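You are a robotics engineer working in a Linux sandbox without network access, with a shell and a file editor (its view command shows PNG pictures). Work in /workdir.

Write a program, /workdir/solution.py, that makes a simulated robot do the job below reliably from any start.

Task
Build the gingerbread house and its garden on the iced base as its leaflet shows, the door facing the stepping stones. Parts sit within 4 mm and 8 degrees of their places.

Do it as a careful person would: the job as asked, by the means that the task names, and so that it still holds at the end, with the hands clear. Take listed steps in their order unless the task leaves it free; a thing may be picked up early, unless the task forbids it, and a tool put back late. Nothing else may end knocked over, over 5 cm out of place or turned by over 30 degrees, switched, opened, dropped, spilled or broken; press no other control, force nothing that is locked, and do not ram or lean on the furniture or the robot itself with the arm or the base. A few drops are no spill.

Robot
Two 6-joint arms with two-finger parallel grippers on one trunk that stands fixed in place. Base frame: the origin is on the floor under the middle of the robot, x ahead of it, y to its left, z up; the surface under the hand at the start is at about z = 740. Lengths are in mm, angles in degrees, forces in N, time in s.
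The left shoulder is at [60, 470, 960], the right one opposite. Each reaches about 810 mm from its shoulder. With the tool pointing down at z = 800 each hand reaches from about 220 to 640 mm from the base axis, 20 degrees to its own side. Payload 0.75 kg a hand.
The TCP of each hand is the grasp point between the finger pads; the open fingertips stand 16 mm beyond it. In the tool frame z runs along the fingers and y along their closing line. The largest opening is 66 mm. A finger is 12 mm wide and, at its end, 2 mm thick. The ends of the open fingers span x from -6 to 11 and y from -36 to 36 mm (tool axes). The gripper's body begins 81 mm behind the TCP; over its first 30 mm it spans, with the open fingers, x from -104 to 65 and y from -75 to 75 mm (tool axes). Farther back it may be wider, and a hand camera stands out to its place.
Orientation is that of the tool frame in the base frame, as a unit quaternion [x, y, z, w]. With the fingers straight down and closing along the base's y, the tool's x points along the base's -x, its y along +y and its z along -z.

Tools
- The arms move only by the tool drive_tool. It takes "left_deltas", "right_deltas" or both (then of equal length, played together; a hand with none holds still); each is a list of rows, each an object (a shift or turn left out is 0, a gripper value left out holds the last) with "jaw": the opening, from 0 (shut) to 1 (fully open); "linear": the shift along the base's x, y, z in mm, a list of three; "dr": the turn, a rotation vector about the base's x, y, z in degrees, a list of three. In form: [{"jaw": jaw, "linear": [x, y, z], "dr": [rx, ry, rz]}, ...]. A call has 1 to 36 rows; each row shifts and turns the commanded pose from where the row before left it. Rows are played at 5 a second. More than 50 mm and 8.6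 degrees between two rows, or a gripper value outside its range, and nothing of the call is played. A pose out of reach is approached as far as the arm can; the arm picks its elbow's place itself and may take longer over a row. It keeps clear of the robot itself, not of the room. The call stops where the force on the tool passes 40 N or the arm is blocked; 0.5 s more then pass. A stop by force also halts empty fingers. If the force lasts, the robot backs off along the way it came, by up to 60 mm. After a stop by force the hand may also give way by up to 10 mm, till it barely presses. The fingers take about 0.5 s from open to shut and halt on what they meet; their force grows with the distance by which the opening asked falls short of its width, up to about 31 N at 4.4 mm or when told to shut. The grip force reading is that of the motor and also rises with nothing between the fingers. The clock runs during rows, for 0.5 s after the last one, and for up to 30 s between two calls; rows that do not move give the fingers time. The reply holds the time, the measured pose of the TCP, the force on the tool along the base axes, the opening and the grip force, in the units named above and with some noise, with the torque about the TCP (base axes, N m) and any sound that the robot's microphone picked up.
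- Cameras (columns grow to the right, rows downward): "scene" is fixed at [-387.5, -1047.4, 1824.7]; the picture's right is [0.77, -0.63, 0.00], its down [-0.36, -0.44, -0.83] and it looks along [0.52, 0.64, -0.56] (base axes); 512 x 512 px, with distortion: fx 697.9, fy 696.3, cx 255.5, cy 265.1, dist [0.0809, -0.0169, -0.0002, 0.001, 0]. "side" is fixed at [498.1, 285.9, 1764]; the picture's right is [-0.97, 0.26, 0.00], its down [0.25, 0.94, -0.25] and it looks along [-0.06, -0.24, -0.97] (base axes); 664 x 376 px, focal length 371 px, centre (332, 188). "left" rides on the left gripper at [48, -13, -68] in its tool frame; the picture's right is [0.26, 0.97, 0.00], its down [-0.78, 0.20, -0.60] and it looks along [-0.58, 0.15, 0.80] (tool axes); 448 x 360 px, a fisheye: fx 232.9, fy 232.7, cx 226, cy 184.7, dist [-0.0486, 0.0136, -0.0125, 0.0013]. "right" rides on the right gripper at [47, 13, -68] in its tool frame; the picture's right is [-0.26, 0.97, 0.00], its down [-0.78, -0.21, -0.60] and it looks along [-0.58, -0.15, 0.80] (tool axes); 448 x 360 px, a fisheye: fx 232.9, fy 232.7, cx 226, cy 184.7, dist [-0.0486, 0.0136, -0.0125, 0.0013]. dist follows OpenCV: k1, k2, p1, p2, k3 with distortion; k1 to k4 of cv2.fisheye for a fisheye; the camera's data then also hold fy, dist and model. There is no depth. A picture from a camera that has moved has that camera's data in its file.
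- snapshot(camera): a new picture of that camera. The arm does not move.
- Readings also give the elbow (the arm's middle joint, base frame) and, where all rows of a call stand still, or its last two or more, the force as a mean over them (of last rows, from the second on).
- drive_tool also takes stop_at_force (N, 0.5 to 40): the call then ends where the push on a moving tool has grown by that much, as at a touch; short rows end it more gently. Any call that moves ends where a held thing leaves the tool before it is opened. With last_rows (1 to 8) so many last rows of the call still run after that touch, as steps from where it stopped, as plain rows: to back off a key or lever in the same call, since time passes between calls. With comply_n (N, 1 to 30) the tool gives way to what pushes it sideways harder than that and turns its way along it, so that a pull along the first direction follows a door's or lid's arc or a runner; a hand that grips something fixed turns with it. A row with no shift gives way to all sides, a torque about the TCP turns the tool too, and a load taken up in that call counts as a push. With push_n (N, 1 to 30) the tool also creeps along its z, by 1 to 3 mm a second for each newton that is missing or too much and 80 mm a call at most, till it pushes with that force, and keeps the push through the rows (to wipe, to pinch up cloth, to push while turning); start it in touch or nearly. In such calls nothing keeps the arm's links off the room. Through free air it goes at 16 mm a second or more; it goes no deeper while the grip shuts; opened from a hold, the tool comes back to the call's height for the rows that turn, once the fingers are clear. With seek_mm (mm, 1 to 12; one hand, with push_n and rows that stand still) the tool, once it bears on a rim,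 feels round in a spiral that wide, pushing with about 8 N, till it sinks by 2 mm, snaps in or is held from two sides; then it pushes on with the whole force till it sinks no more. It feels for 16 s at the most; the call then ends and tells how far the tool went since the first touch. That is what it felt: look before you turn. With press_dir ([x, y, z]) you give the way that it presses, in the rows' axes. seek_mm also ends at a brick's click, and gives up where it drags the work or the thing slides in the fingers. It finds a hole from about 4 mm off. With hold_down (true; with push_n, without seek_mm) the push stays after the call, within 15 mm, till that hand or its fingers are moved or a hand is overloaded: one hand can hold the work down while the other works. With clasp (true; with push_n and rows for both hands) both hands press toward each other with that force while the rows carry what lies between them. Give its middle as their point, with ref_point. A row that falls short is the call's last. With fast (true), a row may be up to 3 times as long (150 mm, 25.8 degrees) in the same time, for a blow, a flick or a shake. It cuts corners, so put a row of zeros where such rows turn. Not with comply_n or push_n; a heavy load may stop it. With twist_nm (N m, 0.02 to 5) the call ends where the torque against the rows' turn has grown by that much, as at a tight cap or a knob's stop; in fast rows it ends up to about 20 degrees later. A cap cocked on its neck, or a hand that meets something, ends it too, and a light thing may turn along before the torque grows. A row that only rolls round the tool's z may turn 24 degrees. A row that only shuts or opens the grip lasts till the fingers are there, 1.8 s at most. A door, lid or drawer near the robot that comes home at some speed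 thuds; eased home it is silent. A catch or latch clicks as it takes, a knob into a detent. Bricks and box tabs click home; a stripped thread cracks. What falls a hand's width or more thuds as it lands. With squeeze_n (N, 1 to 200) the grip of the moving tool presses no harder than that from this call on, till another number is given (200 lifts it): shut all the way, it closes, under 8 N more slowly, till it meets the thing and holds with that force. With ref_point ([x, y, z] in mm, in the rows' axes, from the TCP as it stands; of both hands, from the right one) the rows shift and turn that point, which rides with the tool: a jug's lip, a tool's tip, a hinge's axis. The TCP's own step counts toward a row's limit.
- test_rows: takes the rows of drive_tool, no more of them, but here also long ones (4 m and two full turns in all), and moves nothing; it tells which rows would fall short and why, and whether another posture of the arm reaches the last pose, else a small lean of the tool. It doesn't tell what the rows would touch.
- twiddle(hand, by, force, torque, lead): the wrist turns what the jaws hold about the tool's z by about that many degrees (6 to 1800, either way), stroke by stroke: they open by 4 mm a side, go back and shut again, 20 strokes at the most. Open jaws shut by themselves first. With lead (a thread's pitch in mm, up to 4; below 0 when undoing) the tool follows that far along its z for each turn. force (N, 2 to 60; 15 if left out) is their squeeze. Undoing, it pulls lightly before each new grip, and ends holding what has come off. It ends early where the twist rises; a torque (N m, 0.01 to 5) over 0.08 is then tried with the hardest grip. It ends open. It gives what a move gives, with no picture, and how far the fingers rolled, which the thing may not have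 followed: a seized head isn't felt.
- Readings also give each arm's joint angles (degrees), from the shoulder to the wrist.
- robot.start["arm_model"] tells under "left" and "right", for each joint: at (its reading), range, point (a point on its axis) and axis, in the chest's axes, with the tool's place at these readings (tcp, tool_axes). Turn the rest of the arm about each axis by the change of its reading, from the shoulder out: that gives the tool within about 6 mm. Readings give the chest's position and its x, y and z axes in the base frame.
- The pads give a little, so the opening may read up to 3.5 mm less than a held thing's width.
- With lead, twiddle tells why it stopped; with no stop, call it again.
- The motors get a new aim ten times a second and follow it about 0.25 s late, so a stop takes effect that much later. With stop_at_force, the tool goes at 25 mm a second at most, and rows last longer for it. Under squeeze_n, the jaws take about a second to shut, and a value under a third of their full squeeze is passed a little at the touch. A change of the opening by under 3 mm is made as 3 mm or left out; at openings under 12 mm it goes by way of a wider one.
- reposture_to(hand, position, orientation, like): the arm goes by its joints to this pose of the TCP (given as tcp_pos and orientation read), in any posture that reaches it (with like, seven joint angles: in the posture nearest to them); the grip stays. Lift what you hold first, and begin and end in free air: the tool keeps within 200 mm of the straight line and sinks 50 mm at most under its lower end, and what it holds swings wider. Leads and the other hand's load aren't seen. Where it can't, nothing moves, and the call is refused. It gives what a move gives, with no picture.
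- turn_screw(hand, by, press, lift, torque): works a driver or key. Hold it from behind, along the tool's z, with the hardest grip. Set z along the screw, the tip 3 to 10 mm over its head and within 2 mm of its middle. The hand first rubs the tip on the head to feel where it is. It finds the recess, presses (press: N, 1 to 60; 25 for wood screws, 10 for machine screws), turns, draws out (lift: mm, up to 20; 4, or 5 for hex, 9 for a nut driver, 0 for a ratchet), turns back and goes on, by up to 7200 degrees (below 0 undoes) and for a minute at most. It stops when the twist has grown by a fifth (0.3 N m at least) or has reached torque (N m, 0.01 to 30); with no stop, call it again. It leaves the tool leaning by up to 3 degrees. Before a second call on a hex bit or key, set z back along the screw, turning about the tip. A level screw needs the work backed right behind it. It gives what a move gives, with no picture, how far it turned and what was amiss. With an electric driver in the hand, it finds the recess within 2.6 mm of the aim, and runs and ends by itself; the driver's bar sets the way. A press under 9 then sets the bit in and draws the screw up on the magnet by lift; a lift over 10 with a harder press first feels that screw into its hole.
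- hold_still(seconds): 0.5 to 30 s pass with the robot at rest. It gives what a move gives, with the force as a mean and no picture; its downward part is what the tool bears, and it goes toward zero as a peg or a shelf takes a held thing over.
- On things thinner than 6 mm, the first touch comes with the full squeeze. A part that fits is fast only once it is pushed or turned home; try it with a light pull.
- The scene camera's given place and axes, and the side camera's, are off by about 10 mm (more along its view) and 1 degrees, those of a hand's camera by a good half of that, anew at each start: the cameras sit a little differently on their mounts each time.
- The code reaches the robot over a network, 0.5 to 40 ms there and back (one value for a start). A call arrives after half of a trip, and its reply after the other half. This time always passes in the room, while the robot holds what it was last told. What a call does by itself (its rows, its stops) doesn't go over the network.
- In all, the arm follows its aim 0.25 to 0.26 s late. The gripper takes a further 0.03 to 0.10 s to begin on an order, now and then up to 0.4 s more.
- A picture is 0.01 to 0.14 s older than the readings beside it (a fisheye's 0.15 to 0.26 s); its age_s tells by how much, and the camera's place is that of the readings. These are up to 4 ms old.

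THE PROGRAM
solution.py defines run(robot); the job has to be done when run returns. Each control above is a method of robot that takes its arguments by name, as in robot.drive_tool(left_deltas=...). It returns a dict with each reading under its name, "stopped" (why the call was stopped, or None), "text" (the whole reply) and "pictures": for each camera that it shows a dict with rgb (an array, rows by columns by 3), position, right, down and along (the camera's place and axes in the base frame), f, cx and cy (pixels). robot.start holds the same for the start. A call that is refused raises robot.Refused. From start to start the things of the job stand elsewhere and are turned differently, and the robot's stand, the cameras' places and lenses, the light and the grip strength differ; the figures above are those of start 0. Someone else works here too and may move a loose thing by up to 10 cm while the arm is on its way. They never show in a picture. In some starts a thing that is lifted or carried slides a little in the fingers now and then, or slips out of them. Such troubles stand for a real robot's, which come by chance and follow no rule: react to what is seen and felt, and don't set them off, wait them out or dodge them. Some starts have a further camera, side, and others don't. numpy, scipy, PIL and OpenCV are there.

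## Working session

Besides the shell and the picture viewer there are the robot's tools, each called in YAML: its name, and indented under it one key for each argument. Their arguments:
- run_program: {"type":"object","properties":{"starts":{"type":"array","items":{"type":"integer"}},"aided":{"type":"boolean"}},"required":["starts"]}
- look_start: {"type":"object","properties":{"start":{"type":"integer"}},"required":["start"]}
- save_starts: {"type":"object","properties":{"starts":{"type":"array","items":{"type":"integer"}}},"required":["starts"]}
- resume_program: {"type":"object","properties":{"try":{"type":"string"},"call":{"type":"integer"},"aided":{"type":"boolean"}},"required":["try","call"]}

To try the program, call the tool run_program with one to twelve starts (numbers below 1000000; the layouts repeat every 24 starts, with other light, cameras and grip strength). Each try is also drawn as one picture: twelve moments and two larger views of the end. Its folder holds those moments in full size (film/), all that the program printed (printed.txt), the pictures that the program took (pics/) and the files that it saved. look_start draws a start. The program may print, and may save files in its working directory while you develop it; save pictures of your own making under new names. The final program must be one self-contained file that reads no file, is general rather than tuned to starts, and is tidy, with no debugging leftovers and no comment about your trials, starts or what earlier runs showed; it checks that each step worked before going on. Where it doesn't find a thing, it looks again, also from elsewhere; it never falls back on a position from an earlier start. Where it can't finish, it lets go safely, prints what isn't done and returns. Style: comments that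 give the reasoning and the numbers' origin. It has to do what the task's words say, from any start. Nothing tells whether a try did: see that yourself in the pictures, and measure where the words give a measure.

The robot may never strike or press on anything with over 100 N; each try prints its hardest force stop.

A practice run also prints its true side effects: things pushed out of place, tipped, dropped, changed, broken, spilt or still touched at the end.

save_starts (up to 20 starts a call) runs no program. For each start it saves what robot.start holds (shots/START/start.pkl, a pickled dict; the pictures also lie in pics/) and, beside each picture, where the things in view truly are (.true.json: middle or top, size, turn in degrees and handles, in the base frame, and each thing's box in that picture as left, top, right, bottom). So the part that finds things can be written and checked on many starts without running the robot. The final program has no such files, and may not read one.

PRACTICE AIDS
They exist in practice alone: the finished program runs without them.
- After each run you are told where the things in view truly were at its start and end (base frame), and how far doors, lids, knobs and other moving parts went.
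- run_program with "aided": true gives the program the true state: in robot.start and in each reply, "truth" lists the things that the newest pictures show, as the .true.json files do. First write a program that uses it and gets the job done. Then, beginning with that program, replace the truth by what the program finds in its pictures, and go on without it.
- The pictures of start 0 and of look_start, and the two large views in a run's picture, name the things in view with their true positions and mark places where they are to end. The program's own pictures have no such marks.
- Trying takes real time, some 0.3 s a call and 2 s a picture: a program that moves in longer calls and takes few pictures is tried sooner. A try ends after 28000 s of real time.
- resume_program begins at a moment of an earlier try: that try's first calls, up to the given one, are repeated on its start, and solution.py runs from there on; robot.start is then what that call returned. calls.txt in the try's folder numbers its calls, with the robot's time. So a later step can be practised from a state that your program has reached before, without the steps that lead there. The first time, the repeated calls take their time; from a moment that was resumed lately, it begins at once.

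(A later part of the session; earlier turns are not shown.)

```bash
cd /workdir; cat src/d_edges.py src/e_vision.py
```

```text
# ---------------------------------------------------------------------------------------------
# The edges by which each kind shows in a picture
# ---------------------------------------------------------------------------------------------
# An edge sample is a row of ten numbers: a point, two unit vectors and a bevel. On a solid the
# vectors are the normals of the faces that meet there, and the sample shows where the camera sees
# just one of them. With PAINTED for its bevel it lies on a face: the vectors are that face's
# normal and the way out of the coloured patch.
PAINTED = -1.0


def samples(points, first, second, bevel=0.0):
    points, first, second = (a.reshape(-1, 3) for a in np.broadcast_arrays(points, first, second))
    return np.c_[points, first, second, np.full(len(points), bevel)]


def placed(pose, edges):
    first, second = (edges[:, k:k + 3] @ pose[:3, :3].T for k in (3, 6))
    return np.c_[apply(pose, edges[:, :3]), first, second, edges[:, 9]]


def solid_edges(solid, step=3.5, bevel=0.0):
    if solid.thick:
        loop = np.vstack([solid.outline, solid.outline[:1]])
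        points, normals = (np.insert(a, 1, 0, axis=1) for a in along(loop, step))
        corners, sides = np.insert(solid.outline, 1, 0, axis=1), along(loop, 1e6)[1]
        sides = np.insert(sides, 1, 0, axis=1)
        return np.vstack([row for side in (Y, -Y) for row in (
            samples(points + side * solid.thick / 2, normals, side, bevel),
            samples(corners + side * solid.thick / 5, sides, np.roll(sides, 1, axis=0)))])

    def spun(flat_points, offset=0.0):
        return apply(turn(2, span(0, 345, 15) + offset), np.insert(flat_points, 1, 0, axis=1))

    points, normals = along(solid.half, step)
    sides = np.vstack([[0, -1], along(solid.half, 1e6)[1], [0, 1]])
    rims = solid.half[:, 0] > 2
    return np.vstack([samples(spun(points), spun(normals, -7.5), spun(normals, 7.5)),
                      samples(*(spun(a[rims]) for a in (solid.half, sides[:-1], sides[1:])))])


def opening_edges(corners, height, step):
    """The rim of a slot, hole or stone in a level face whose colour lies outside it."""
    points, normals = along(np.vstack([corners, corners[:1]]), step)
    return samples(np.insert(points, 2, height, axis=1), Z, -np.insert(normals, 2, 0, axis=1), PAINTED)


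def slot_edges(x, y, length, width, height):
    corners = np.array([(1, -1), (1, 1), (-1, 1), (-1, -1)]) * [length / 2, width / 2] + [x, y]
    return opening_edges(corners, height, 4.0 if max(length, width) < 60 else 7.0)


def hole_edges(x, y, radius, height):
    corners = apply(turn(2, span(0, 324, 36)), X * radius / np.cos(np.radians(18)))[:, :2]
    return opening_edges(corners + [x, y], height, 1e6)


def top_edges(solid, step):
    edges = solid_edges(solid, step)
    return edges[edges[:, 2] > solid.half[:, 1].max() - 0.1]


def roof_edges():
    """The plate, the meringue, and four rows of six arcs of icing that bulge toward the eave."""
    plate, _, knob = SOLIDS['roof']
    row, arc, phase = grid(span(-27.8, 20.2, 16), 18.33 * span(-2.5, 2.5, 1),
                           (-0.35, -0.12, 0.12, 0.35))
    points = np.c_[row + 9.6 * np.cos(np.pi * phase), arc + 18.33 * phase, 0 * row + 8.8]
    out = unit(np.c_[0 * row + 18.33, 9.6 * np.pi * np.sin(np.pi * phase), 0 * row])
    icing = np.vstack([samples(points + 1.3 * side * out, Z, side * out, PAINTED)
                       for side in (1, -1)] + [placed(shift(*KNOB), solid_edges(knob, 4.4))])
    return {'ginger': placed(shift(*plate.at), solid_edges(plate, 7, 0.6)),
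            'sugar': icing[knob.distance(icing[:, :3] + 0.5 * icing[:, 3:6]) > -0.2]}


def lollipop_edges():
    edges = solid_edges(SOLIDS['lollipop'][0])
    on_ball = edges[:, 2] > 1 - BALL_RADIUS
    return {'orange': edges[on_ball], 'sugar': edges[~on_ball]}


def on_both_faces(points, out, relief):
    points, out = (np.insert(a, 1, 0, axis=1) for a in (points, out))
    return np.vstack([samples(points + relief * side, side, out, PAINTED) for side in (Y, -Y)])


def dot_edges(height=62.0, radius=5.5, relief=3.7):
    """The round sweet on a gable, whose colour tells the two gables apart."""
    out = apply(turn(2, span(0, 345, 15)), X)[:, :2]
    return on_both_faces(radius * out + [0, height], out, relief)


def icing_edges(lines, half=1.0, relief=3.5, step=7.0):
    """Lines of icing, 2 mm wide, on a plate; each stands for its mirror image too."""
    points, out = map(np.vstack, zip(*(along(np.array(line, float), step) for line in lines)))
    points, out = (np.vstack([a, (a * [-1, 1])[points[:, 0] > 0]]) for a in (points, out))
    return np.vstack([on_both_faces(points + half * side * out, side * out, relief)
                      for side in (1, -1)])


def window(x, z, half):
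    """The bars of a window, each in two halves; those left of the part's middle are left out."""
    rows = [[(x + k * half, z + j * half) for k in (-1, 0, 1) if x + k * half >= 0]
            for j in (-1, 0, 1)]
    return rows + list(zip(*rows))


def leaflet_edges():
    """The card's foot and the lower half of its two sides."""
    face, slant = unit(np.array([-270.0, 0, 125])), unit(np.array([125.0, 0, 270]))
    sides = [samples(span(5, 150, 10)[:, None] * slant - 125 * X + 210 * out, face, out, PAINTED)
             for out in (Y, -Y)]
    return np.vstack([samples(span(-200, 200, 20)[:, None] * Y - 125 * X + Z, face, -slant, PAINTED),
                      *sides])


RACK_TOP, RACK_SLOTS = 16.0, span(-123, 123, 41)
EDGES = {kind: {colour: solid_edges(SOLIDS[kind][0], step, 0.6)} for kind, colour, step in (
    ('wall', 'ginger', 5), ('window gable', 'ginger', 5),
    ('footed tree', 'green', 3.5), ('pointed tree', 'green', 3.5), ('fence', 'cocoa', 3.5),
    ('stem', 'cream', 2.5), ('cap', 'red', 2.5))}
EAVES = [(35, 53.9), (0, 82.9)]
EDGES['door gable'] = {
    'ginger': np.array([edge for edge in EDGES['window gable']['ginger'] if norm(edge[:3]) > 14]),
    'red': dot_edges(),
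    'sugar': icing_edges([EAVES, [(16, 3), (16, 28), (13.6, 37.4), (7.8, 43.5), (0, 46)]])}
EDGES['window gable'].update(green=dot_edges(), sugar=icing_edges([EAVES] + window(0, 28, 12)))
EDGES['wall']['sugar'] = icing_edges(window(16, 35, 9))
EDGES['fence']['sugar'] = icing_edges([[(0, 15.8), (22, 15.8)]], 1.1, 3.1, 4.0)
EDGES['leaflet'] = {'sugar': leaflet_edges()}
EDGES['lollipop'] = lollipop_edges()
EDGES['roof'] = roof_edges()
EDGES['candy stick'] = {'red': np.vstack([   # bands of 10 mm, red and white by turns
    solid_edges(Solid([(4.5, z - 5), (4.5, z + 5)])) for z in span(-50, 50, 20)])}
EDGES['base'] = {'white': np.vstack([top_edges(SOLIDS['base'][1], 12)]
                                    + [slot_edges(*slot, BASE_TOP) for slot in SLOTS]
                                    + [hole_edges(*hole, BASE_TOP) for hole in HOLES + STONES])}
EDGES['rack'] = {'wood': np.vstack([top_edges(SOLIDS['rack'][0], 14)] + [
    slot_edges(x, 0, 8.2, 186, RACK_TOP) for x in RACK_SLOTS])}
# The block is nearly of the table's colour; its holes and the sweets on it make it stand out.
EDGES['block'] = {
    'wood': np.vstack([solid_edges(SOLIDS['block'][0], 9)] + [
        hole_edges(-18, y, radius, 20) for y, radius in ((69, 2.8), (23, 2.8), (-23, 4.4))]),
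    'red': np.vstack([placed(shift(27.5, 0, 24.5) @ turn(0, 90), EDGES['candy stick']['red']),
                      placed(shift(-18, -68, 20), EDGES['cap']['red'])])}


# ---------------------------------------------------------------------------------------------
# Pictures
# ---------------------------------------------------------------------------------------------

# A colour is a list of limits (a, b, l, c): each asks that a ln(R/G) + b ln(G/B) + l ln(G/level)
# + c be positive, and is met in full at 0.5. `level` is the green of the table in that picture.
COLOURS = {
    'white': [(0, -1.3, 1.3, 0.2)],
    'sugar': [(-3, -3, 1, 1.0)],
    'wood': [(-3, -3, 0.6, 1.7), (0, 6, 0, -0.6), (5, 0, 0, 0.3), (0, 0, 1.5, 1.5)],
    'ginger': [(9, -5, 0, -1.1), (7, 0, 0, -1.8), (-2, 2, 0, 1.0)],
    'green': [(-4, 1, 0, -0.7)],
    'cocoa': [(7, -4.5, -1, -0.75), (0, 0, -2, -0.3), (6, 0, 0, -0.5)],
    'orange': [(4, 2.5, 1.2, -2.9), (-2, 3, 0, 0.3)],
    'red': [(3, -3, 0, -0.75)],
    'cream': [(-5, -2, 0.3, 1.25), (0, 10, 0, -0.35), (8, 0, 0, 0.8), (0, 0, 2, 1.6)],
}
FICKLE = 'cream'   # it takes on the tint of what is near: grey by the fingers, tan by the table


class View:
    """One picture of a hand camera, with the camera's pose (x right, y down, z along)."""
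    FIELD = 57.0   # degrees off the axis at which the fisheye's round picture ends

    def __init__(self, picture, pose, hands):
        self.rgb, self.pose, self.hands = np.float32(picture['rgb']), pose, hands
        self.focal = np.array([picture['f'], picture['fy']])
        self.middle = np.array([picture['cx'], picture['cy']])
        self.lens = [*picture['dist'][3::-1], 1.0]
        self.balance = np.ones(3, np.float32)
        self.maps = {}

    @property
    def eye(self):
        return self.pose[:3, 3]

    def project(self, points):
        local = (points - self.eye) @ self.pose[:3, :3]
        sideways = norm(local[..., :2]) + 1e-9
        angle = np.minimum(np.arctan2(sideways, local[..., 2]), 1.3)
        scale = angle * np.polyval(self.lens, angle ** 2) / sideways
        return local[..., :2] * scale[..., None] * self.focal + self.middle

    def frames(self, points):
        """Which points fall within the picture, a few pixels from its border."""
        pixels = self.project(points)
        return ((angle_between(points - self.eye, self.pose[:3, 2]) < self.FIELD)
                & (pixels > 4).all(-1) & (pixels < np.array(self.rgb.shape[1::-1]) - 5).all(-1))

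    def shows(self, points, things=()):
        return self.frames(points) & in_sight(self.eye, points, self.hands, things)

    def tints(self):
        """ln(R/G), ln(G/B) and ln(G/level) for each pixel; the 6 keeps dark grain quiet."""
        logs = np.log(cv2.GaussianBlur(self.rgb, (0, 0), 0.6) * self.balance + 6)
        red, green, blue = np.moveaxis(logs, -1, 0)
        wooden = (green - blue > 0.25) & (red - green > 0.15) & (red - green < 0.5)
        level = np.percentile(green[wooden], 60) if wooden.mean() > 0.01 else np.log(110)
        return np.dstack([red - green, green - blue, green - level])

    def likeness(self, colour):
        """How much each pixel looks like that colour, from 0 to 1."""
        if 'tints' not in self.maps:
            self.maps['tints'] = self.tints()
        if colour not in self.maps:
            limits = np.float32(COLOURS[colour])
            worst = (self.maps['tints'] @ limits[:, :3].T + limits[:, 3]).min(-1)
            self.maps[colour] = np.clip(worst + 0.5, 0, 1)
        return self.maps[colour]

    def slope(self, colour, blur):
        """The gradient of the blurred likeness, scaled to 1 across a clean edge.

        For the FICKLE colour any change counts: this gives its gradient's xx, 2 xy and yy.
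        """
        image = np.log(self.rgb + 20) if colour == FICKLE else self.likeness(colour)
        smooth = cv2.GaussianBlur(image, (0, 0), blur)
        x, y = (cv2.Sobel(smooth, -1, k, 1 - k, ksize=1, scale=1.25 * np.hypot(blur, 1))
                for k in (1, 0))
        if colour != FICKLE:
            return cv2.merge([x, y])
        products = cv2.merge([(x * x).sum(-1), 2 * (x * y).sum(-1), (y * y).sum(-1)])
        size = np.sqrt(products[..., :1] + products[..., 2:]) + 1e-6
        return products / size / (size + 0.4)


def in_sight(eye, points, balls, things):
    """Which points the eye sees past the balls (the arms) and the things."""
    reach = norm(eye - points)
    way = (eye - points) / reach[:, None]
    centres = balls[:, :3] - eye
    depth = np.clip(-way @ centres.T, 0, reach[:, None])
    miss = (centres ** 2).sum(1) + depth * (depth + 2 * way @ centres.T)
    free = (miss > (balls[:, 3] + 1) ** 2).all(1)
    steps = np.r_[span(1.5, 30, 1.5), span(34, 150, 4)]   # finer than the thinnest plate
    for thing in things:
        nearest = np.clip(((thing.centre - points) * way).sum(1), 0, reach)[:, None] * way + points
        rays = np.flatnonzero(free & (norm(nearest - thing.centre) < norm(thing.size)))
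        if len(rays):
            marched = points[rays, None] + way[rays, None] * steps[:, None]
            free[rays] = (thing.distance(marched, 0.5) > -0.3).all(1)
    return free


def sample(image, pixels):
    pixels = np.float32(pixels)
    return cv2.remap(image, pixels[..., 0], pixels[..., 1], cv2.INTER_LINEAR,
                     borderMode=cv2.BORDER_REPLICATE)


def showing(edges, eye):
    """The edge samples that face an eye: their points, the ways out across them, their courses."""
    points, first, second, bevel = np.split(edges, (3, 6, 9), axis=1)
    sight = unit(eye - points)
    a, b = (first * sight).sum(1, keepdims=True), (second * sight).sum(1, keepdims=True)
    out = unit(np.sign(a) * (a * second - b * first))
    keep = np.where(bevel == PAINTED, a > 0.3, a * b < 0)[:, 0]
    cut = np.minimum(*((normal * out).sum(1, keepdims=True) for normal in (first, second)))
    points = points - np.maximum(bevel, 0) * cut * out
    return points[keep], out[keep], unit(np.cross(out, sight))[keep]


class Trace:
    """Where one colour's edges of a thing should lie in one view, and how they move with it."""

    def __init__(self, view, colour, thing, pivot, others):
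        self.view, self.colour = view, colour
        eye = apply(inverse(thing.pose), view.eye)
        points, out, course = showing(EDGES[thing.kind][colour], eye)
        points = apply(thing.pose, points)
        out, course = out @ thing.pose[:3, :3].T, course @ thing.pose[:3, :3].T
        seen = view.shows(points + 0.8 * out, [thing, *others])
        points, out, course = points[seen], out[seen], course[seen]
        self.points, self.pixels = points, view.project(points)
        self.course = unit(view.project(points + 0.1 * course) - self.pixels)
        self.out = self.course[:, ::-1] * [1, -1]
        self.out *= np.sign(((view.project(points + 0.1 * out) - self.pixels) * self.out).sum(1)
                            )[:, None]
        axes = pivot[:3, :3].T[:, None]
        levers = np.radians(np.cross(axes, points - pivot[:3, 3]))
        moves = np.concatenate([axes + 0 * points, levers])
        self.motion = (view.project(points + 0.1 * moves) - self.pixels) / 0.1   # (6, n, 2)

    def agreement(self, steps, slope):
        """For each small step of the thing, the colour's summed fall across the edges."""
        pixels = self.pixels + np.tensordot(steps, self.motion, 1)
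        x, y = np.float32(self.out.T)
        weights = np.c_[x * x, x * y, y * y] if self.colour == FICKLE else -np.c_[x, y]
        return (sample(slope, pixels) * weights).sum((1, 2))

    def offsets(self, reach):
        """Pixels outward to the likeliest edge on each sample's normal, and how sure each is."""
        ticks = span(-reach - 2, reach + 2, 0.5)
        line = self.pixels[:, None] + ticks[:, None] * self.out[:, None]
        rgb = sum(sample(self.view.rgb, line + k * self.course[:, None]) for k in (-1, 0, 1)) / 3
        like = sample(self.view.likeness(self.colour), line)
        contrast = norm(rgb[:, 3:] - rgb[:, :-3])   # over 1.5 px, about the lens's blur
        contrast = (contrast[:, 1:] + contrast[:, :-1])[:, 2:-2] / 2
        inner, outer = like[:, :-8] / 2 + like[:, 1:-7] / 2, like[:, 8:] / 2 + like[:, 7:-1] / 2
        # The colour should end here; a mere change of shade within it counts for less.
        fitting = np.clip(0.25 * inner + 1.5 * (inner - outer), 0.6 * (self.colour == FICKLE), 1)
        best = np.clip((np.sqrt(contrast) * fitting).argmax(1), 1, contrast.shape[1] - 2)
        rows = np.arange(len(best))
        for _ in range(2):   # the colours choose the edge, the contrast's peak places it
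            best = np.clip(best - 1 + np.argmax([contrast[rows, best + k] for k in (-1, 0, 1)], 0),
                           1, contrast.shape[1] - 2)
        before, peak, after = (contrast[rows, best + k] for k in (-1, 0, 1))
        fraction = 0.5 * (before - after) / np.minimum(before - 2 * peak + after, -1e-6)
        sure = fitting[rows, best] * np.clip(peak / 20 - 0.25, 0, 1) * (np.abs(fraction) <= 0.5)
        return ticks[4:-4][best] + 0.5 * np.clip(fraction, -0.5, 0.5), sure


class Fit:
    """A thing's pose, fitted to pictures from a guess.

    `spread` tells how far off the guess may be, as six deviations along and about the axes of
    `pivot`. The result has `pose`, `count` (edge samples in sight), `match` (the share of them
    that lie on a fitting edge) and `information` (what the pictures tell of the six values).
    """

    def __init__(self, kind, guess, views, spread, others=(), pivot=None):
        self.thing, self.guess, self.views, self.others = Thing(kind, guess), guess, views, others
        self.pivot = guess if pivot is None else pivot
        self.spread, self.step = np.array(spread, float), np.zeros(6)
        self.count, self.match, self.information = 0, 0.0, np.zeros((6, 6))
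        self.search()
        for reach in (3.0, 2.0, 1.5):
            self.refine(reach)
        self.thing.pose = self.pose

    @property
    def pose(self):
        return self.pivot @ nudge(self.step) @ inverse(self.pivot) @ self.guess

    @property
    def doubt(self):
        return np.sqrt(np.diag(np.linalg.inv(self.information + np.diag(self.spread ** -2))))

    def traces(self):
        self.thing.pose = self.pose
        pivot = self.pivot @ shift(*self.step[:3])
        traces = [Trace(view, colour, self.thing, pivot, self.others)
                  for view in self.views for colour in EDGES[self.thing.kind]]
        return [trace for trace in traces if len(trace.pixels)]

    def search(self):
        """Try many steps, then ever closer ones around the best, on ever sharper pictures."""
        random = np.random.default_rng(0)
        for blur, shares in ((3.0, (1.0, 0.45, 0.25)), (1.2, (0.2, 0.1, 0.05))):
            traces, best = self.traces(), np.zeros((1, 6))
            count = sum(len(trace.pixels) for trace in traces)
            if not count:
                return
            slopes = [trace.view.slope(trace.colour, blur) for trace in traces]
            for share in shares:
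                size = 1200 if share == 1 else 300
                steps = np.vstack([best, best[random.integers(len(best), size=size)]
                                   + random.normal(size=(size, 6)) * self.spread * share])
                score = sum(t.agreement(steps, slope) for t, slope in zip(traces, slopes)) / count
                score -= 0.003 * (((self.step + steps) / self.spread) ** 2).sum(1)
                best = steps[np.argsort(-score)[:12]]
            self.step = self.step + best[0]

    def refine(self, reach):
        traces = self.traces()
        self.count, self.match = sum(len(trace.pixels) for trace in traces), 0.0
        if self.count < 8:
            return
        offsets, sure = np.hstack([trace.offsets(reach) for trace in traces])
        rates = np.hstack([(trace.motion * trace.out).sum(-1) for trace in traces]).T
        prior, change = np.diag(self.spread ** -2), np.zeros(6)
        for _ in range(6):
            # Errors of neighbouring samples go together, so each counts as if good to 0.6 px.
            weights = sure / (1 + ((offsets - rates @ change) / (0.35 * reach)) ** 2) / 0.6 ** 2
            self.information = rates.T @ (rates * weights[:, None])
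            change = np.linalg.solve(self.information + prior,
                                     rates.T @ (weights * offsets) - prior @ self.step)
        self.step = self.step + change
        self.match = np.mean(np.minimum(2 * sure, 1) * (np.abs(offsets - rates @ change) < 1.0))


def mosaic(views, colours, ground, others=()):
    """The likeness to each colour at a level grid of points, from the views that show it best."""
    coarse = ground[::4, ::4]
    total, maps = 1e-12, np.zeros((len(colours), *ground.shape[:2]), np.float32)
    for view in views:
        # Near and steep views show the most, and smear upright things the least.
        weight = ((view.eye[2] - coarse[..., 2]) * 250 / norm(coarse - view.eye) ** 2) ** 8
        weight *= view.shows(coarse.reshape(-1, 3), others).reshape(weight.shape)
        weight, pixels = (cv2.warpAffine(np.float32(a), np.eye(2, 3) * 4, ground.shape[1::-1],
                                         borderMode=cv2.BORDER_REPLICATE)
                          for a in (weight, view.project(coarse)))
        total = total + weight
        maps += weight * [sample(view.likeness(colour), pixels) for colour in colours]
    return maps / total


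def sweep(kind, rest, views, others=(), count=3, allowed=None):
    """Likely poses, best first, for a thing that lies as in pose `rest`, anywhere on the table.

    The views are laid onto the level of its edges and matched with those edges at every yaw.
    `allowed` tells for a grid of points where the thing's middle may be.
    """
    thing = Thing(kind, rest)
    size, rest = norm(thing.size), moved(rest, thing.centre * [-1, -1, 0])
    cell = 3.0 if size > 90 else 2.0 if size > 60 else 1.6
    marks, is_round = {}, SOLIDS[kind][0].thick is None and abs(rest[2, 2]) > 0.99
    for colour, edges in EDGES[kind].items():
        if is_round:   # of its rims only the widest stands out from above
            edges = edges[norm(edges[:, :2]) > 0.8 * thing.size[0]]
        points, out, _ = showing(edges, apply(inverse(rest), rest[:3, 3] + [30, 20, 3000]))
        if len(points):
            marks[colour] = apply(rest, points), out @ rest[:3, :3].T
    level = np.median(np.vstack([points for points, _ in marks.values()])[:, 2])
    ground = np.stack(np.broadcast_arrays(span(150, 850, cell), span(-560, 540, cell)[:, None],
                                          level), -1)
    maps = [cv2.GaussianBlur(image, (0, 0), 0.8) for image in mosaic(views, marks, ground, others)]
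    half = int(size / cell) + 6
    best, best_yaw = np.zeros(ground.shape[:2], np.float32), np.zeros(ground.shape[:2])
    for yaw in [0] if is_round else np.linspace(0, 360, int(2.6 * size / cell), endpoint=False):
        score = 0.0
        for image, (points, out) in zip(maps, marks.values()):
            stencil = np.zeros((2 * half + 1,) * 2, np.float32)
            for cells, weight in ((-1, 1.0), (1, -0.5), (3, -0.5)):
                spots = np.int32(np.round(apply(turn(2, yaw), points / cell + cells * out))) + half
                np.add.at(stencil, (spots[:, 1], spots[:, 0]), weight / len(spots) / len(marks))
            score = score + cv2.filter2D(image, -1, stencil)
        best_yaw[score > best], best = yaw, np.maximum(best, score)
    if allowed:
        best *= allowed(ground)
    poses = []
    while len(poses) < count and best.max() > 0.04:
        row, column = np.unravel_index(best.argmax(), best.shape)
        poses.append(flat(*ground[row, column, :2], best_yaw[row, column], 0) @ rest)
        cv2.circle(best, (int(column), int(row)), int(min(size / 2, 30) / cell) + 2, 0, -1)
    return poses


def agreements(kind, poses, views, blur):
    """For poses that are turned much alike: how many edge samples the views bear out."""
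    scores, middle = np.zeros(len(poses)), poses[len(poses) // 2]
    for view in views:
        for colour, edges in EDGES[kind].items():
            points, out, _ = showing(edges, apply(inverse(middle), view.eye))
            spots = apply(poses, points)
            seen = view.frames(spots)
            if seen.any():
                pixels = view.project(spots)
                out = unit(view.project(apply(poses, points + 0.1 * out)) - pixels)
                scores -= (seen * (sample(view.slope(colour, blur), pixels) * out).sum(-1)).sum(1)
    return scores
```

```bash
cd /workdir; cat src/f_arm.py src/g_bench.py src/h_calibrate.py
```

```text
# ---------------------------------------------------------------------------------------------
# One arm
# ---------------------------------------------------------------------------------------------

# Plates need a firm hold, or they turn between the pads. Sweets crack under the full squeeze, and
# soft ones keep a dent from 7 N on, which a light squeeze passes a little at the touch.
SQUEEZE = {**dict.fromkeys(PLATES, 25.0),
           'roof': 7.0, 'candy stick': 10.0, 'lollipop': 12.0, 'stem': 4.0, 'cap': 4.0}


class Arm(Chain):
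    """Drives the true tool pose: the joint readings plus `zero`, which calibration finds."""
    # Measured against the readings: a joint sticks till its order leads it by so many degrees.
    STICK = np.array([0.15, 0.9, 0.35, 0.15, 0.19, 0.14])

    def __init__(self, robot, name):
        super().__init__(name)
        self.robot, self.name = robot, name
        self.zero, self.trim, self.stick = np.zeros(6), np.zeros(6), self.STICK
        self.load, self.hold = None, None   # the thing in the hand, and its pose in the tool frame
        self.grasp, self.width = None, 0.0   # the tool's pose on it as meant, and its width there
        self.claim = None   # postures that the other arm has to keep out of
        self.read(robot.start)
        picture = robot.start['pictures'][name]
        camera = shift(*picture['position'])
        camera[:3, :3] = Rotation.from_matrix(
            np.transpose([picture[axis] for axis in ('right', 'down', 'along')])).as_matrix()
        self.mount = self.given_mount = inverse(self.pose) @ camera
        self.home = shift(300, -300 * self.sign, 1000) @ aim(35 * self.sign)
        self.order, self.adrift = self.pose, True

    def read(self, reply):
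        """The joint angles come rounded to 0.1 degrees; the tool's reading sharpens them."""
        q = np.delete(reply[f'{self.name}_joint angles'], 2)
        tool = shift(*reply[f'{self.name}_tcp_pos'])
        tool[:3, :3] = Rotation.from_quat(reply[f'{self.name}_orientation']).as_matrix()
        self.reading = q + np.linalg.lstsq(
            np.vstack([np.eye(6), self.jacobian(q)]),
            np.r_[np.zeros(6), difference(self.forward(q), tool)], rcond=None)[0]
        self.gap = reply[f'{self.name}_finger_gap']
        if self.load:
            self.load.pose = self.pose @ self.hold

    @property
    def q(self):
        return self.reading + self.zero

    @property
    def pose(self):
        return self.forward(self.q)

    def balls(self, q=None, gap=None, loaded=True):
        """The hand, the forearm and the load as balls in the room, for one or many postures."""
        frames = self.links(self.q if q is None else q)
        hand = hand_balls(self.gap if gap is None else gap)
        if self.load and loaded:
            hand = np.vstack([hand, carried(self.hold, PART_BALLS[self.load.kind])])
        return np.concatenate([carried(frames[-1], hand), carried(frames[2], FOREARM_BALLS)], -2)

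    def reserved(self):
        """The balls where the arm is, and where it has said that it is about to go."""
        postures = self.q if self.claim is None else np.vstack([self.q, self.claim])
        return self.balls(postures).reshape(-1, 4)

    def holds(self, width):
        """Whether the fingers stand on something that wide. The pads give by some millimetres."""
        return 0.6 * width - 2 < self.gap < width + 2.5

    def check_load(self):
        if self.load and not self.holds(self.width):
            self.load.lost, self.load = True, None
            raise Trouble(f'the {self.name} hand has lost its load')

    def take_up(self):
        """After a stop the commanded pose is unknown; an absolute move on the spot settles it."""
        try:
            self.read(self.robot.reposture_to(
                hand=self.name, position=self.order[:3, 3].tolist(),
                orientation=Rotation.from_matrix(self.order[:3, :3]).as_quat().tolist(),
                like=np.insert(self.reading, 2, 0).tolist()))
            self.adrift = False
        except self.robot.Refused:
            pass   # too near the other hand: the feedback bridges the offset till next time

    def play(self, orders, gap=None, **options):
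        """Send poses (as the robot reads them) as rows."""
        rows = []
        for order in orders:
            step, self.order = difference(self.order, order), order
            count = int(max(norm(step[:3]) / 49, norm(step[3:]) / 8.5)) + 1
            row = {'linear': (step[:3] / count).tolist(), 'dr': (step[3:] / count).tolist()}
            rows += [row if gap is None else {**row, 'jaw': min(gap / OPEN, 1.0)}] * count
        for first in range(0, len(rows), 36):
            reply = self.robot.drive_tool(**{f'{self.name}_deltas': rows[first:first + 36]},
                                          **options)
            self.read(reply)
            if reply['stopped']:
                self.order, self.adrift = self.forward(self.reading), True
            self.check_load()
            if reply['stopped']:
                raise Trouble(f'the {self.name} arm was stopped: {reply["stopped"]}')

    def order_for(self, q, lead=0.0):
        """The order that holds the joints at q, where shoulder and elbow sag under the arm."""
        frames = self.links(q)
        levers = [norm(frames[-1][..., :2, 3] + 3 * frames[4][..., :2, 3]
                       - 4 * frames[k][..., :2, 3]) / 4 for k in (1, 2)]
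        sag = np.multiply.outer(levers[0], [0, -0.002, 0, 0, 0, 0])
        sag += np.multiply.outer(levers[1], [0, 0, -0.0014, 0, 0, 0])
        return self.forward(q - self.zero + sag + self.trim + lead)

    def follow(self, path, gap=None, free=True):
        """Go through joint postures, one a row, leading each joint by its friction.

        In free air, what a joint misses by tells its sag and its friction at this place.
        """
        ways = np.transpose([courses(steps) for steps in np.diff([self.q, *path], axis=0).T])
        orders = list(self.order_for(path, self.stick * ways))
        # The last row takes the lead off again, or the joints would creep on.
        self.play(orders + [orders[-1], self.order_for(path[-1])], gap)
        if free:
            miss = 0.25 * np.clip(path[-1] - self.q, -0.6, 0.6)
            self.trim += miss
            self.stick = np.clip(self.stick + miss * ways[-1], 0.5 * self.STICK, 2 * self.STICK)

    def straight(self, pose, pace):
        """Postures along the straight line to a pose, `pace` mm a row and slower at its end."""
        step = difference(self.pose, pose)
        rows = max(norm(step[:3]) / pace, norm(step[3:]) / min(pace, 7.0))
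        return self.solve(np.array([moved(self.pose, step * share) for share in eased(rows)]))

    def glide(self, pose, pace=10.0, free=True):
        self.follow(self.straight(pose, pace), free=free)

    def settle(self, pose, within):
        """Try again, a few times at most. Each try scatters by 0.7 mm sideways and 1 mm in height."""
        for _ in range(3):
            if norm(difference(self.pose, pose) * [1, 1, 0.6, 1, 1, 1]) > within:
                self.follow(self.solve(pose)[None])

    def grip(self, gap, squeeze=18.0):
        self.play([self.order], gap, squeeze_n=squeeze)


def courses(steps):
    """For each of a joint's steps: the way it is going, or 0 where it hardly goes anywhere."""
    runs = np.r_[0, np.cumsum(np.diff(np.sign(steps)) != 0)]
    return np.clip(np.bincount(runs, steps)[runs] / 0.05, -1, 1)


def eased(rows):
    """Shares of a way that takes `rows` rows at full speed, with a soft start and a softer end."""
    speeds = np.r_[0.4, 0.75, np.ones(int(max(np.ceil(rows - 2.4), 0))), 0.7, 0.4, 0.15]
    speeds = speeds if rows > 1.2 else np.array([0.5, 0.5, 0.2])
    return np.cumsum(speeds) / speeds.sum()


# ---------------------------------------------------------------------------------------------
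# The bench: what stands where, and how the arms get about without touching it
# ---------------------------------------------------------------------------------------------

def ball_gaps(a, b):
    """The least gap between each cloud of balls in a and the one cloud b."""
    squares = (a[..., None, :3] ** 2).sum(-1) + (b[:, :3] ** 2).sum(-1) - 2 * a[..., :3] @ b[:, :3].T
    return (np.sqrt(np.maximum(squares, 0)) - a[..., 3:] - b[:, 3]).min((-1, -2))


def gap_to(balls, things):
    """The least gap between each cloud of balls and these things, as far as it is under 30 mm."""
    points, gaps = balls[..., :3], np.full(balls.shape[:-2], 30.0)
    low, high = points.reshape(-1, 3).min(0) - 70, points.reshape(-1, 3).max(0) + 70
    for thing in things:
        if norm(thing.centre - np.clip(thing.centre, low, high)) < norm(thing.size):
            gaps = np.minimum(gaps, (thing.distance(points) - balls[..., 3]).min(-1))
    return gaps


def from_side(way, weight=0.06):
    """A wish for Bench.post: to be seen from that direction."""
    return lambda ways, _: weight * angle_between(ways, way)


class Bench:
    ROOMY = 22.0   # the gap kept on free moves: the arm strays up to 10 mm from its path

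    def __init__(self, robot):
        self.robot = robot
        self.arms = [Arm(robot, name) for name in ('left', 'right')]
        self.things = []
        self.base = self.rack = None
        # Till the table is surveyed: keep over the tallest part, and short of a leaning leaflet.
        self.floor, self.far_end = TABLE + 115, 650.0
        self.left_end, self.right_end = np.inf, -np.inf   # of the room for the kit
        self.setbacks, self.random = 0, np.random.default_rng(0)
        self.balance = {arm: np.ones(3, np.float32) for arm in self.arms}

    def other(self, arm):
        return self.arms[arm is self.arms[0]]

    def whim(self, shape=None):
        """A chance cost that grows with each setback, so that a failed plan is not made again."""
        return 1.5 * self.setbacks * self.random.random(shape)

    def standing(self, *but):
        """The things that are in no hand."""
        loads = [arm.load for arm in self.arms]
        return [thing for thing in self.things if thing not in but and thing not in loads]

    def clearance(self, balls, things):
        """The least gap between each cloud of balls and the room with these things in it."""
        x, y, z = np.moveaxis(balls[..., :3], -1, 0)
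        gaps = np.minimum(z - self.floor, np.maximum(x - 170, z - 835))   # the robot's platform
        gaps = np.minimum(gaps, np.hypot(x - 20, y) - 60)                 # and its post
        gaps = np.minimum(gaps, 0.9 * (self.far_end - x) + 0.42 * (z - TABLE))
        # To the left of the rack stands someone else's work, up to 80 mm high.
        beside = np.maximum(self.left_end - y, 310 - x)
        gaps = np.minimum(gaps, np.maximum(beside, z - TABLE - 80))
        return np.minimum((gaps - balls[..., 3]).min(-1), gap_to(balls, things))

    def room_for(self, arm, q, gap=None, mind_other=True):
        """The gap that an arm would have in each posture, from the room and the other arm."""
        balls = arm.balls(q, gap)
        gaps = self.clearance(balls, self.standing())
        return np.minimum(gaps, ball_gaps(balls, self.other(arm).reserved())) if mind_other else gaps

    def detours(self, arm, goal):
        """Lists of postures through which a way may lead, the plainest first."""
        def off(pose, up, back):
            return [arm.solve(arm.lifted(pose @ shift(z=-back), up))] if up or back else []

        ends = [(0, 0), (50, 0), (0, 50), (110, 0), (50, 70)]
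        for first, last in sorted(itertools.product(ends, ends), key=np.sum):
            yield off(arm.pose, *first) + off(goal, *last)
        random = np.random.default_rng(0)
        for spread in np.linspace(0, 1, 24):
            first, last = (off(pose, random.uniform(10, 90), random.uniform(0, 70))[0]
                           for pose in (arm.pose, goal))
            middle = (first + last) / 2 + random.normal(size=6) * 25 * spread
            middle[:3] += (arm.solve(arm.home) - middle)[:3] * random.uniform(0.3, 1)
            yield [first, np.clip(middle, JOINT_LOW, JOINT_HIGH), last]

    def way(self, arm, goal, gap, roomy):
        """Joint postures, one a row, that lead to the goal pose clear of everything, or None.

        Near its ends, where it is slow, a way may be as tight as those ends are.
        """
        start, end = arm.q, arm.solve(goal)
        width = max(arm.gap, gap or 0)
        tight = self.room_for(arm, np.array([start, end]), width) - 2.5
        for corners in self.detours(arm, goal) if self.room_for(arm, end, gap) > 0 else []:
            corners = np.array([start, *corners, end])
            fine = np.vstack([np.linspace(a, b, int(np.abs(b - a).max() / 2) + 2)[:-1]
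                              for a, b in zip(corners[:-1], corners[1:])] + [end])
            poses = arm.forward(fine)
            shifts = norm(np.diff(poses[:, :3, 3], axis=0))
            turns = np.degrees(norm(np.diff(poses[:, :3, :3], axis=0).reshape(-1, 9)) / np.sqrt(2))
            gone = np.r_[0, np.cumsum(np.maximum(shifts, 2 * turns))]
            leeway = 0.25 * np.maximum(np.array([gone, gone[-1] - gone]) - 45, 0)
            needed = np.minimum(roomy, (tight[:, None] + leeway).min(0))
            if all((self.room_for(arm, fine[k::5], width) >= needed[k::5]).all()
                   for k in (0, 2, 4) if k < len(fine)):
                pace = np.interp(needed[1:], (6, self.ROOMY), (0.3, 1))
                rows = np.max([shifts / 44, turns / 7.6, np.abs(np.diff(fine, axis=0)).max(1) / 10],
                              axis=0)
                rows = np.r_[0, np.cumsum(rows / pace + 1e-6)]
                at = eased(rows[-1]) * rows[-1]
                return np.transpose([np.interp(at, rows, joint) for joint in fine.T])
        return None

    def travel(self, arm, goal, gap=None, shoo=True, must=True):
        """A free move. The other arm goes home first if it is in the way and may be shooed."""
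        other = self.other(arm)
        if arm.adrift and self.room_for(arm, arm.q) > self.ROOMY:
            arm.take_up()
        crowded = shoo and ball_gaps(arm.balls(arm.solve(goal), gap), other.balls()) < self.ROOMY
        path = None if crowded else self.way(arm, goal, gap, self.ROOMY)
        if path is None and shoo:
            with contextlib.suppress(Trouble):
                self.send_home(other)
            path = self.way(arm, goal, gap, self.ROOMY)
        if path is None and must:
            path = self.way(arm, goal, gap, self.ROOMY / 2)
        if path is not None:
            arm.trim *= 0.6   # what was learnt at one spot holds only in part at the next
            arm.follow(path, gap)
        elif must:
            raise Trouble(f'no free way for the {arm.name} arm')
        return path is not None

    def send_home(self, arm):
        if norm(difference(arm.pose, arm.home)) > 25:
            self.travel(arm, arm.home, shoo=False)

    def snap(self, arm):
        """A picture from where the arm stands. The still row first brings fresh readings."""
        arm.play([arm.order])
        picture = self.robot.snapshot(camera=arm.name)['pictures'][arm.name]
        hands = np.vstack([arm.balls(loaded=False)[:2 * len(FINGER)],
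                           self.other(arm).balls(loaded=False)])
        view = View(picture, arm.pose @ arm.mount, hands)
        view.balance = self.balance[arm]
        return view

    def look(self, *args, **options):
        return self.snap(self.post(*args, **options))

    def post(self, spots, arms=None, distances=(170, 220, 280), wish=from_side(Z), but=(), shoo=True):
        """Send an empty hand to the best place from which its camera sees these points.

        `wish` adds a cost, in seconds of travel, for each way to the eye and its posture.
        """
        spots = np.reshape(spots, (-1, 3))
        distance, slope, bearing, roll = grid(distances, (5, 20, 35, 50, 65, 80), span(0, 330, 30),
                                              span(0, 330, 30))
        # The fingers fill the picture's lower half, so the middle goes 16 degrees above its axis.
        cameras = (shift(*spots.mean(0)) @ turn(2, bearing) @ turn(1, slope) @ shift(z=distance)
                   @ turn(0, 180) @ turn(2, roll) @ turn(0, -16))
        offers = []
        for arm in arms or [arm for arm in self.arms if not arm.load]:
            poses = cameras @ inverse(arm.mount)
            index = np.flatnonzero(arm.slack(poses) > 5)
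            q = arm.solve(poses[index])
            costs = np.abs(q - arm.q).max(1) / 45 + (distance[index] - distances[0]) / 25
            costs += wish(unit(cameras[index, :3, 3] - spots.mean(0)), q) + self.whim(len(q))
            offers += [(cost, i, self.arms.index(arm), poses[i], False)
                       for cost, i in zip(costs, index)]
        # Each offer is weighed roughly, then with what hides the points, then tried.
        heapq.heapify(offers)
        things, sight, tries = [t for t in self.things if t not in but], {}, 0
        while offers and tries < 14:
            cost, i, side, pose, weighed = heapq.heappop(offers)
            arm = self.arms[side]
            q, blockers = arm.solve(pose), self.other(arm).balls(loaded=False)
            if not weighed:
                if (side, i // 12) not in sight:
                    sight[side, i // 12] = in_sight(cameras[i, :3, 3], spots, blockers, things).mean()
                if sight[side, i // 12] > 0.15 and self.room_for(arm, q, OPEN, not shoo) > self.ROOMY:
                    crowded = ball_gaps(arm.balls(q, OPEN), blockers) < self.ROOMY
                    cost += 8 * (1 - sight[side, i // 12]) + 3 * crowded
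                    heapq.heappush(offers, (cost, i, side, pose, True))
            elif self.travel(arm, pose, OPEN, shoo, must=False):
                return arm
            else:
                tries += 1
        raise Trouble('no place to look from')


# ---------------------------------------------------------------------------------------------
# Calibration on the iced base
# ---------------------------------------------------------------------------------------------

class Calibration:
    """Finds each arm's joint offsets and camera mount from many views of the base.

    The task gives the tool as 2 to 6 degrees off its readings and a hand camera as some
    millimetres and half a degree off its mount; DOUBT shares that out over the twelve unknowns.
    """
    DOUBT = np.array([1.2, 0.5, 0.5, 2.5, 1.5, 2.5, 4.0, 4.0, 8.0, 0.6, 0.6, 0.6])
    SCATTER = np.array([0.3, 0.3, 0.3, 0.06, 0.06, 0.06])   # of a pose, due to the readings

    def __init__(self, arms):
        self.arms, self.sightings, self.values = arms, [], np.zeros(25)
        self.moves = [0]   # the sightings before which the base has been moved

    def add(self, arm, view, fit):
        """Take in one fit of the base, update the arms and return the base's pose."""
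        weights = np.linalg.cholesky(np.linalg.inv(
            np.linalg.inv(fit.information + 1e-3 * np.eye(6)) + np.diag(self.SCATTER ** 2))).T
        self.sightings.append((self.arms.index(arm), arm.reading, weights, fit.pose,
                               inverse(fit.pose) @ view.pose))
        worst, result = self.solve(self.moves)
        if worst > 6:   # someone has moved the base: find out when
            splits = [self.moves + [k] for k in range(self.moves[-1] + 1, len(self.sightings))]
            for moves in splits:
                trial = self.solve(moves)[1]
                if trial.cost < result.cost - 15:
                    result, self.moves = trial, moves
        self.values = result.x[:25]
        for each, values in zip(self.arms, self.values[:24].reshape(2, 12)):
            each.zero, each.mount = values[:6], each.given_mount @ nudge(values[6:])
        return flat(*result.x[-3:], TABLE + self.values[24])

    def base_moved(self):
        self.moves = sorted({*self.moves, len(self.sightings)})

    def solve(self, moves):
        side, readings, weights, rough, seen = (np.array(a) for a in zip(*self.sightings))
        stay = np.searchsorted(moves, np.arange(len(side)), 'right') - 1

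        def errors(values):
            cameras = np.zeros((len(side), 4, 4))
            for k, (arm, own) in enumerate(zip(self.arms, values[:24].reshape(2, 12))):
                cameras[side == k] = (arm.forward(readings[side == k] + own[:6])
                                      @ arm.given_mount @ nudge(own[6:]))
            places = flat(*values[25:].reshape(-1, 3)[stay].T, TABLE + values[24])
            off = seen @ inverse(cameras) @ places
            turns = np.degrees(off[:, [2, 0, 1], [1, 2, 0]] - off[:, [1, 2, 0], [2, 0, 1]]) / 2
            misfit = np.einsum('nij,nj->ni', weights, np.c_[off[:, :3, 3], turns])
            return np.r_[values[:25] / np.r_[self.DOUBT, self.DOUBT, 1.0], misfit.ravel()]

        first = np.c_[rough[moves, :2, 3], yaw_of(rough[moves])]
        result = least_squares(errors, np.r_[self.values, first.ravel()], method='lm')
        return np.abs(result.fun).max(), result
```

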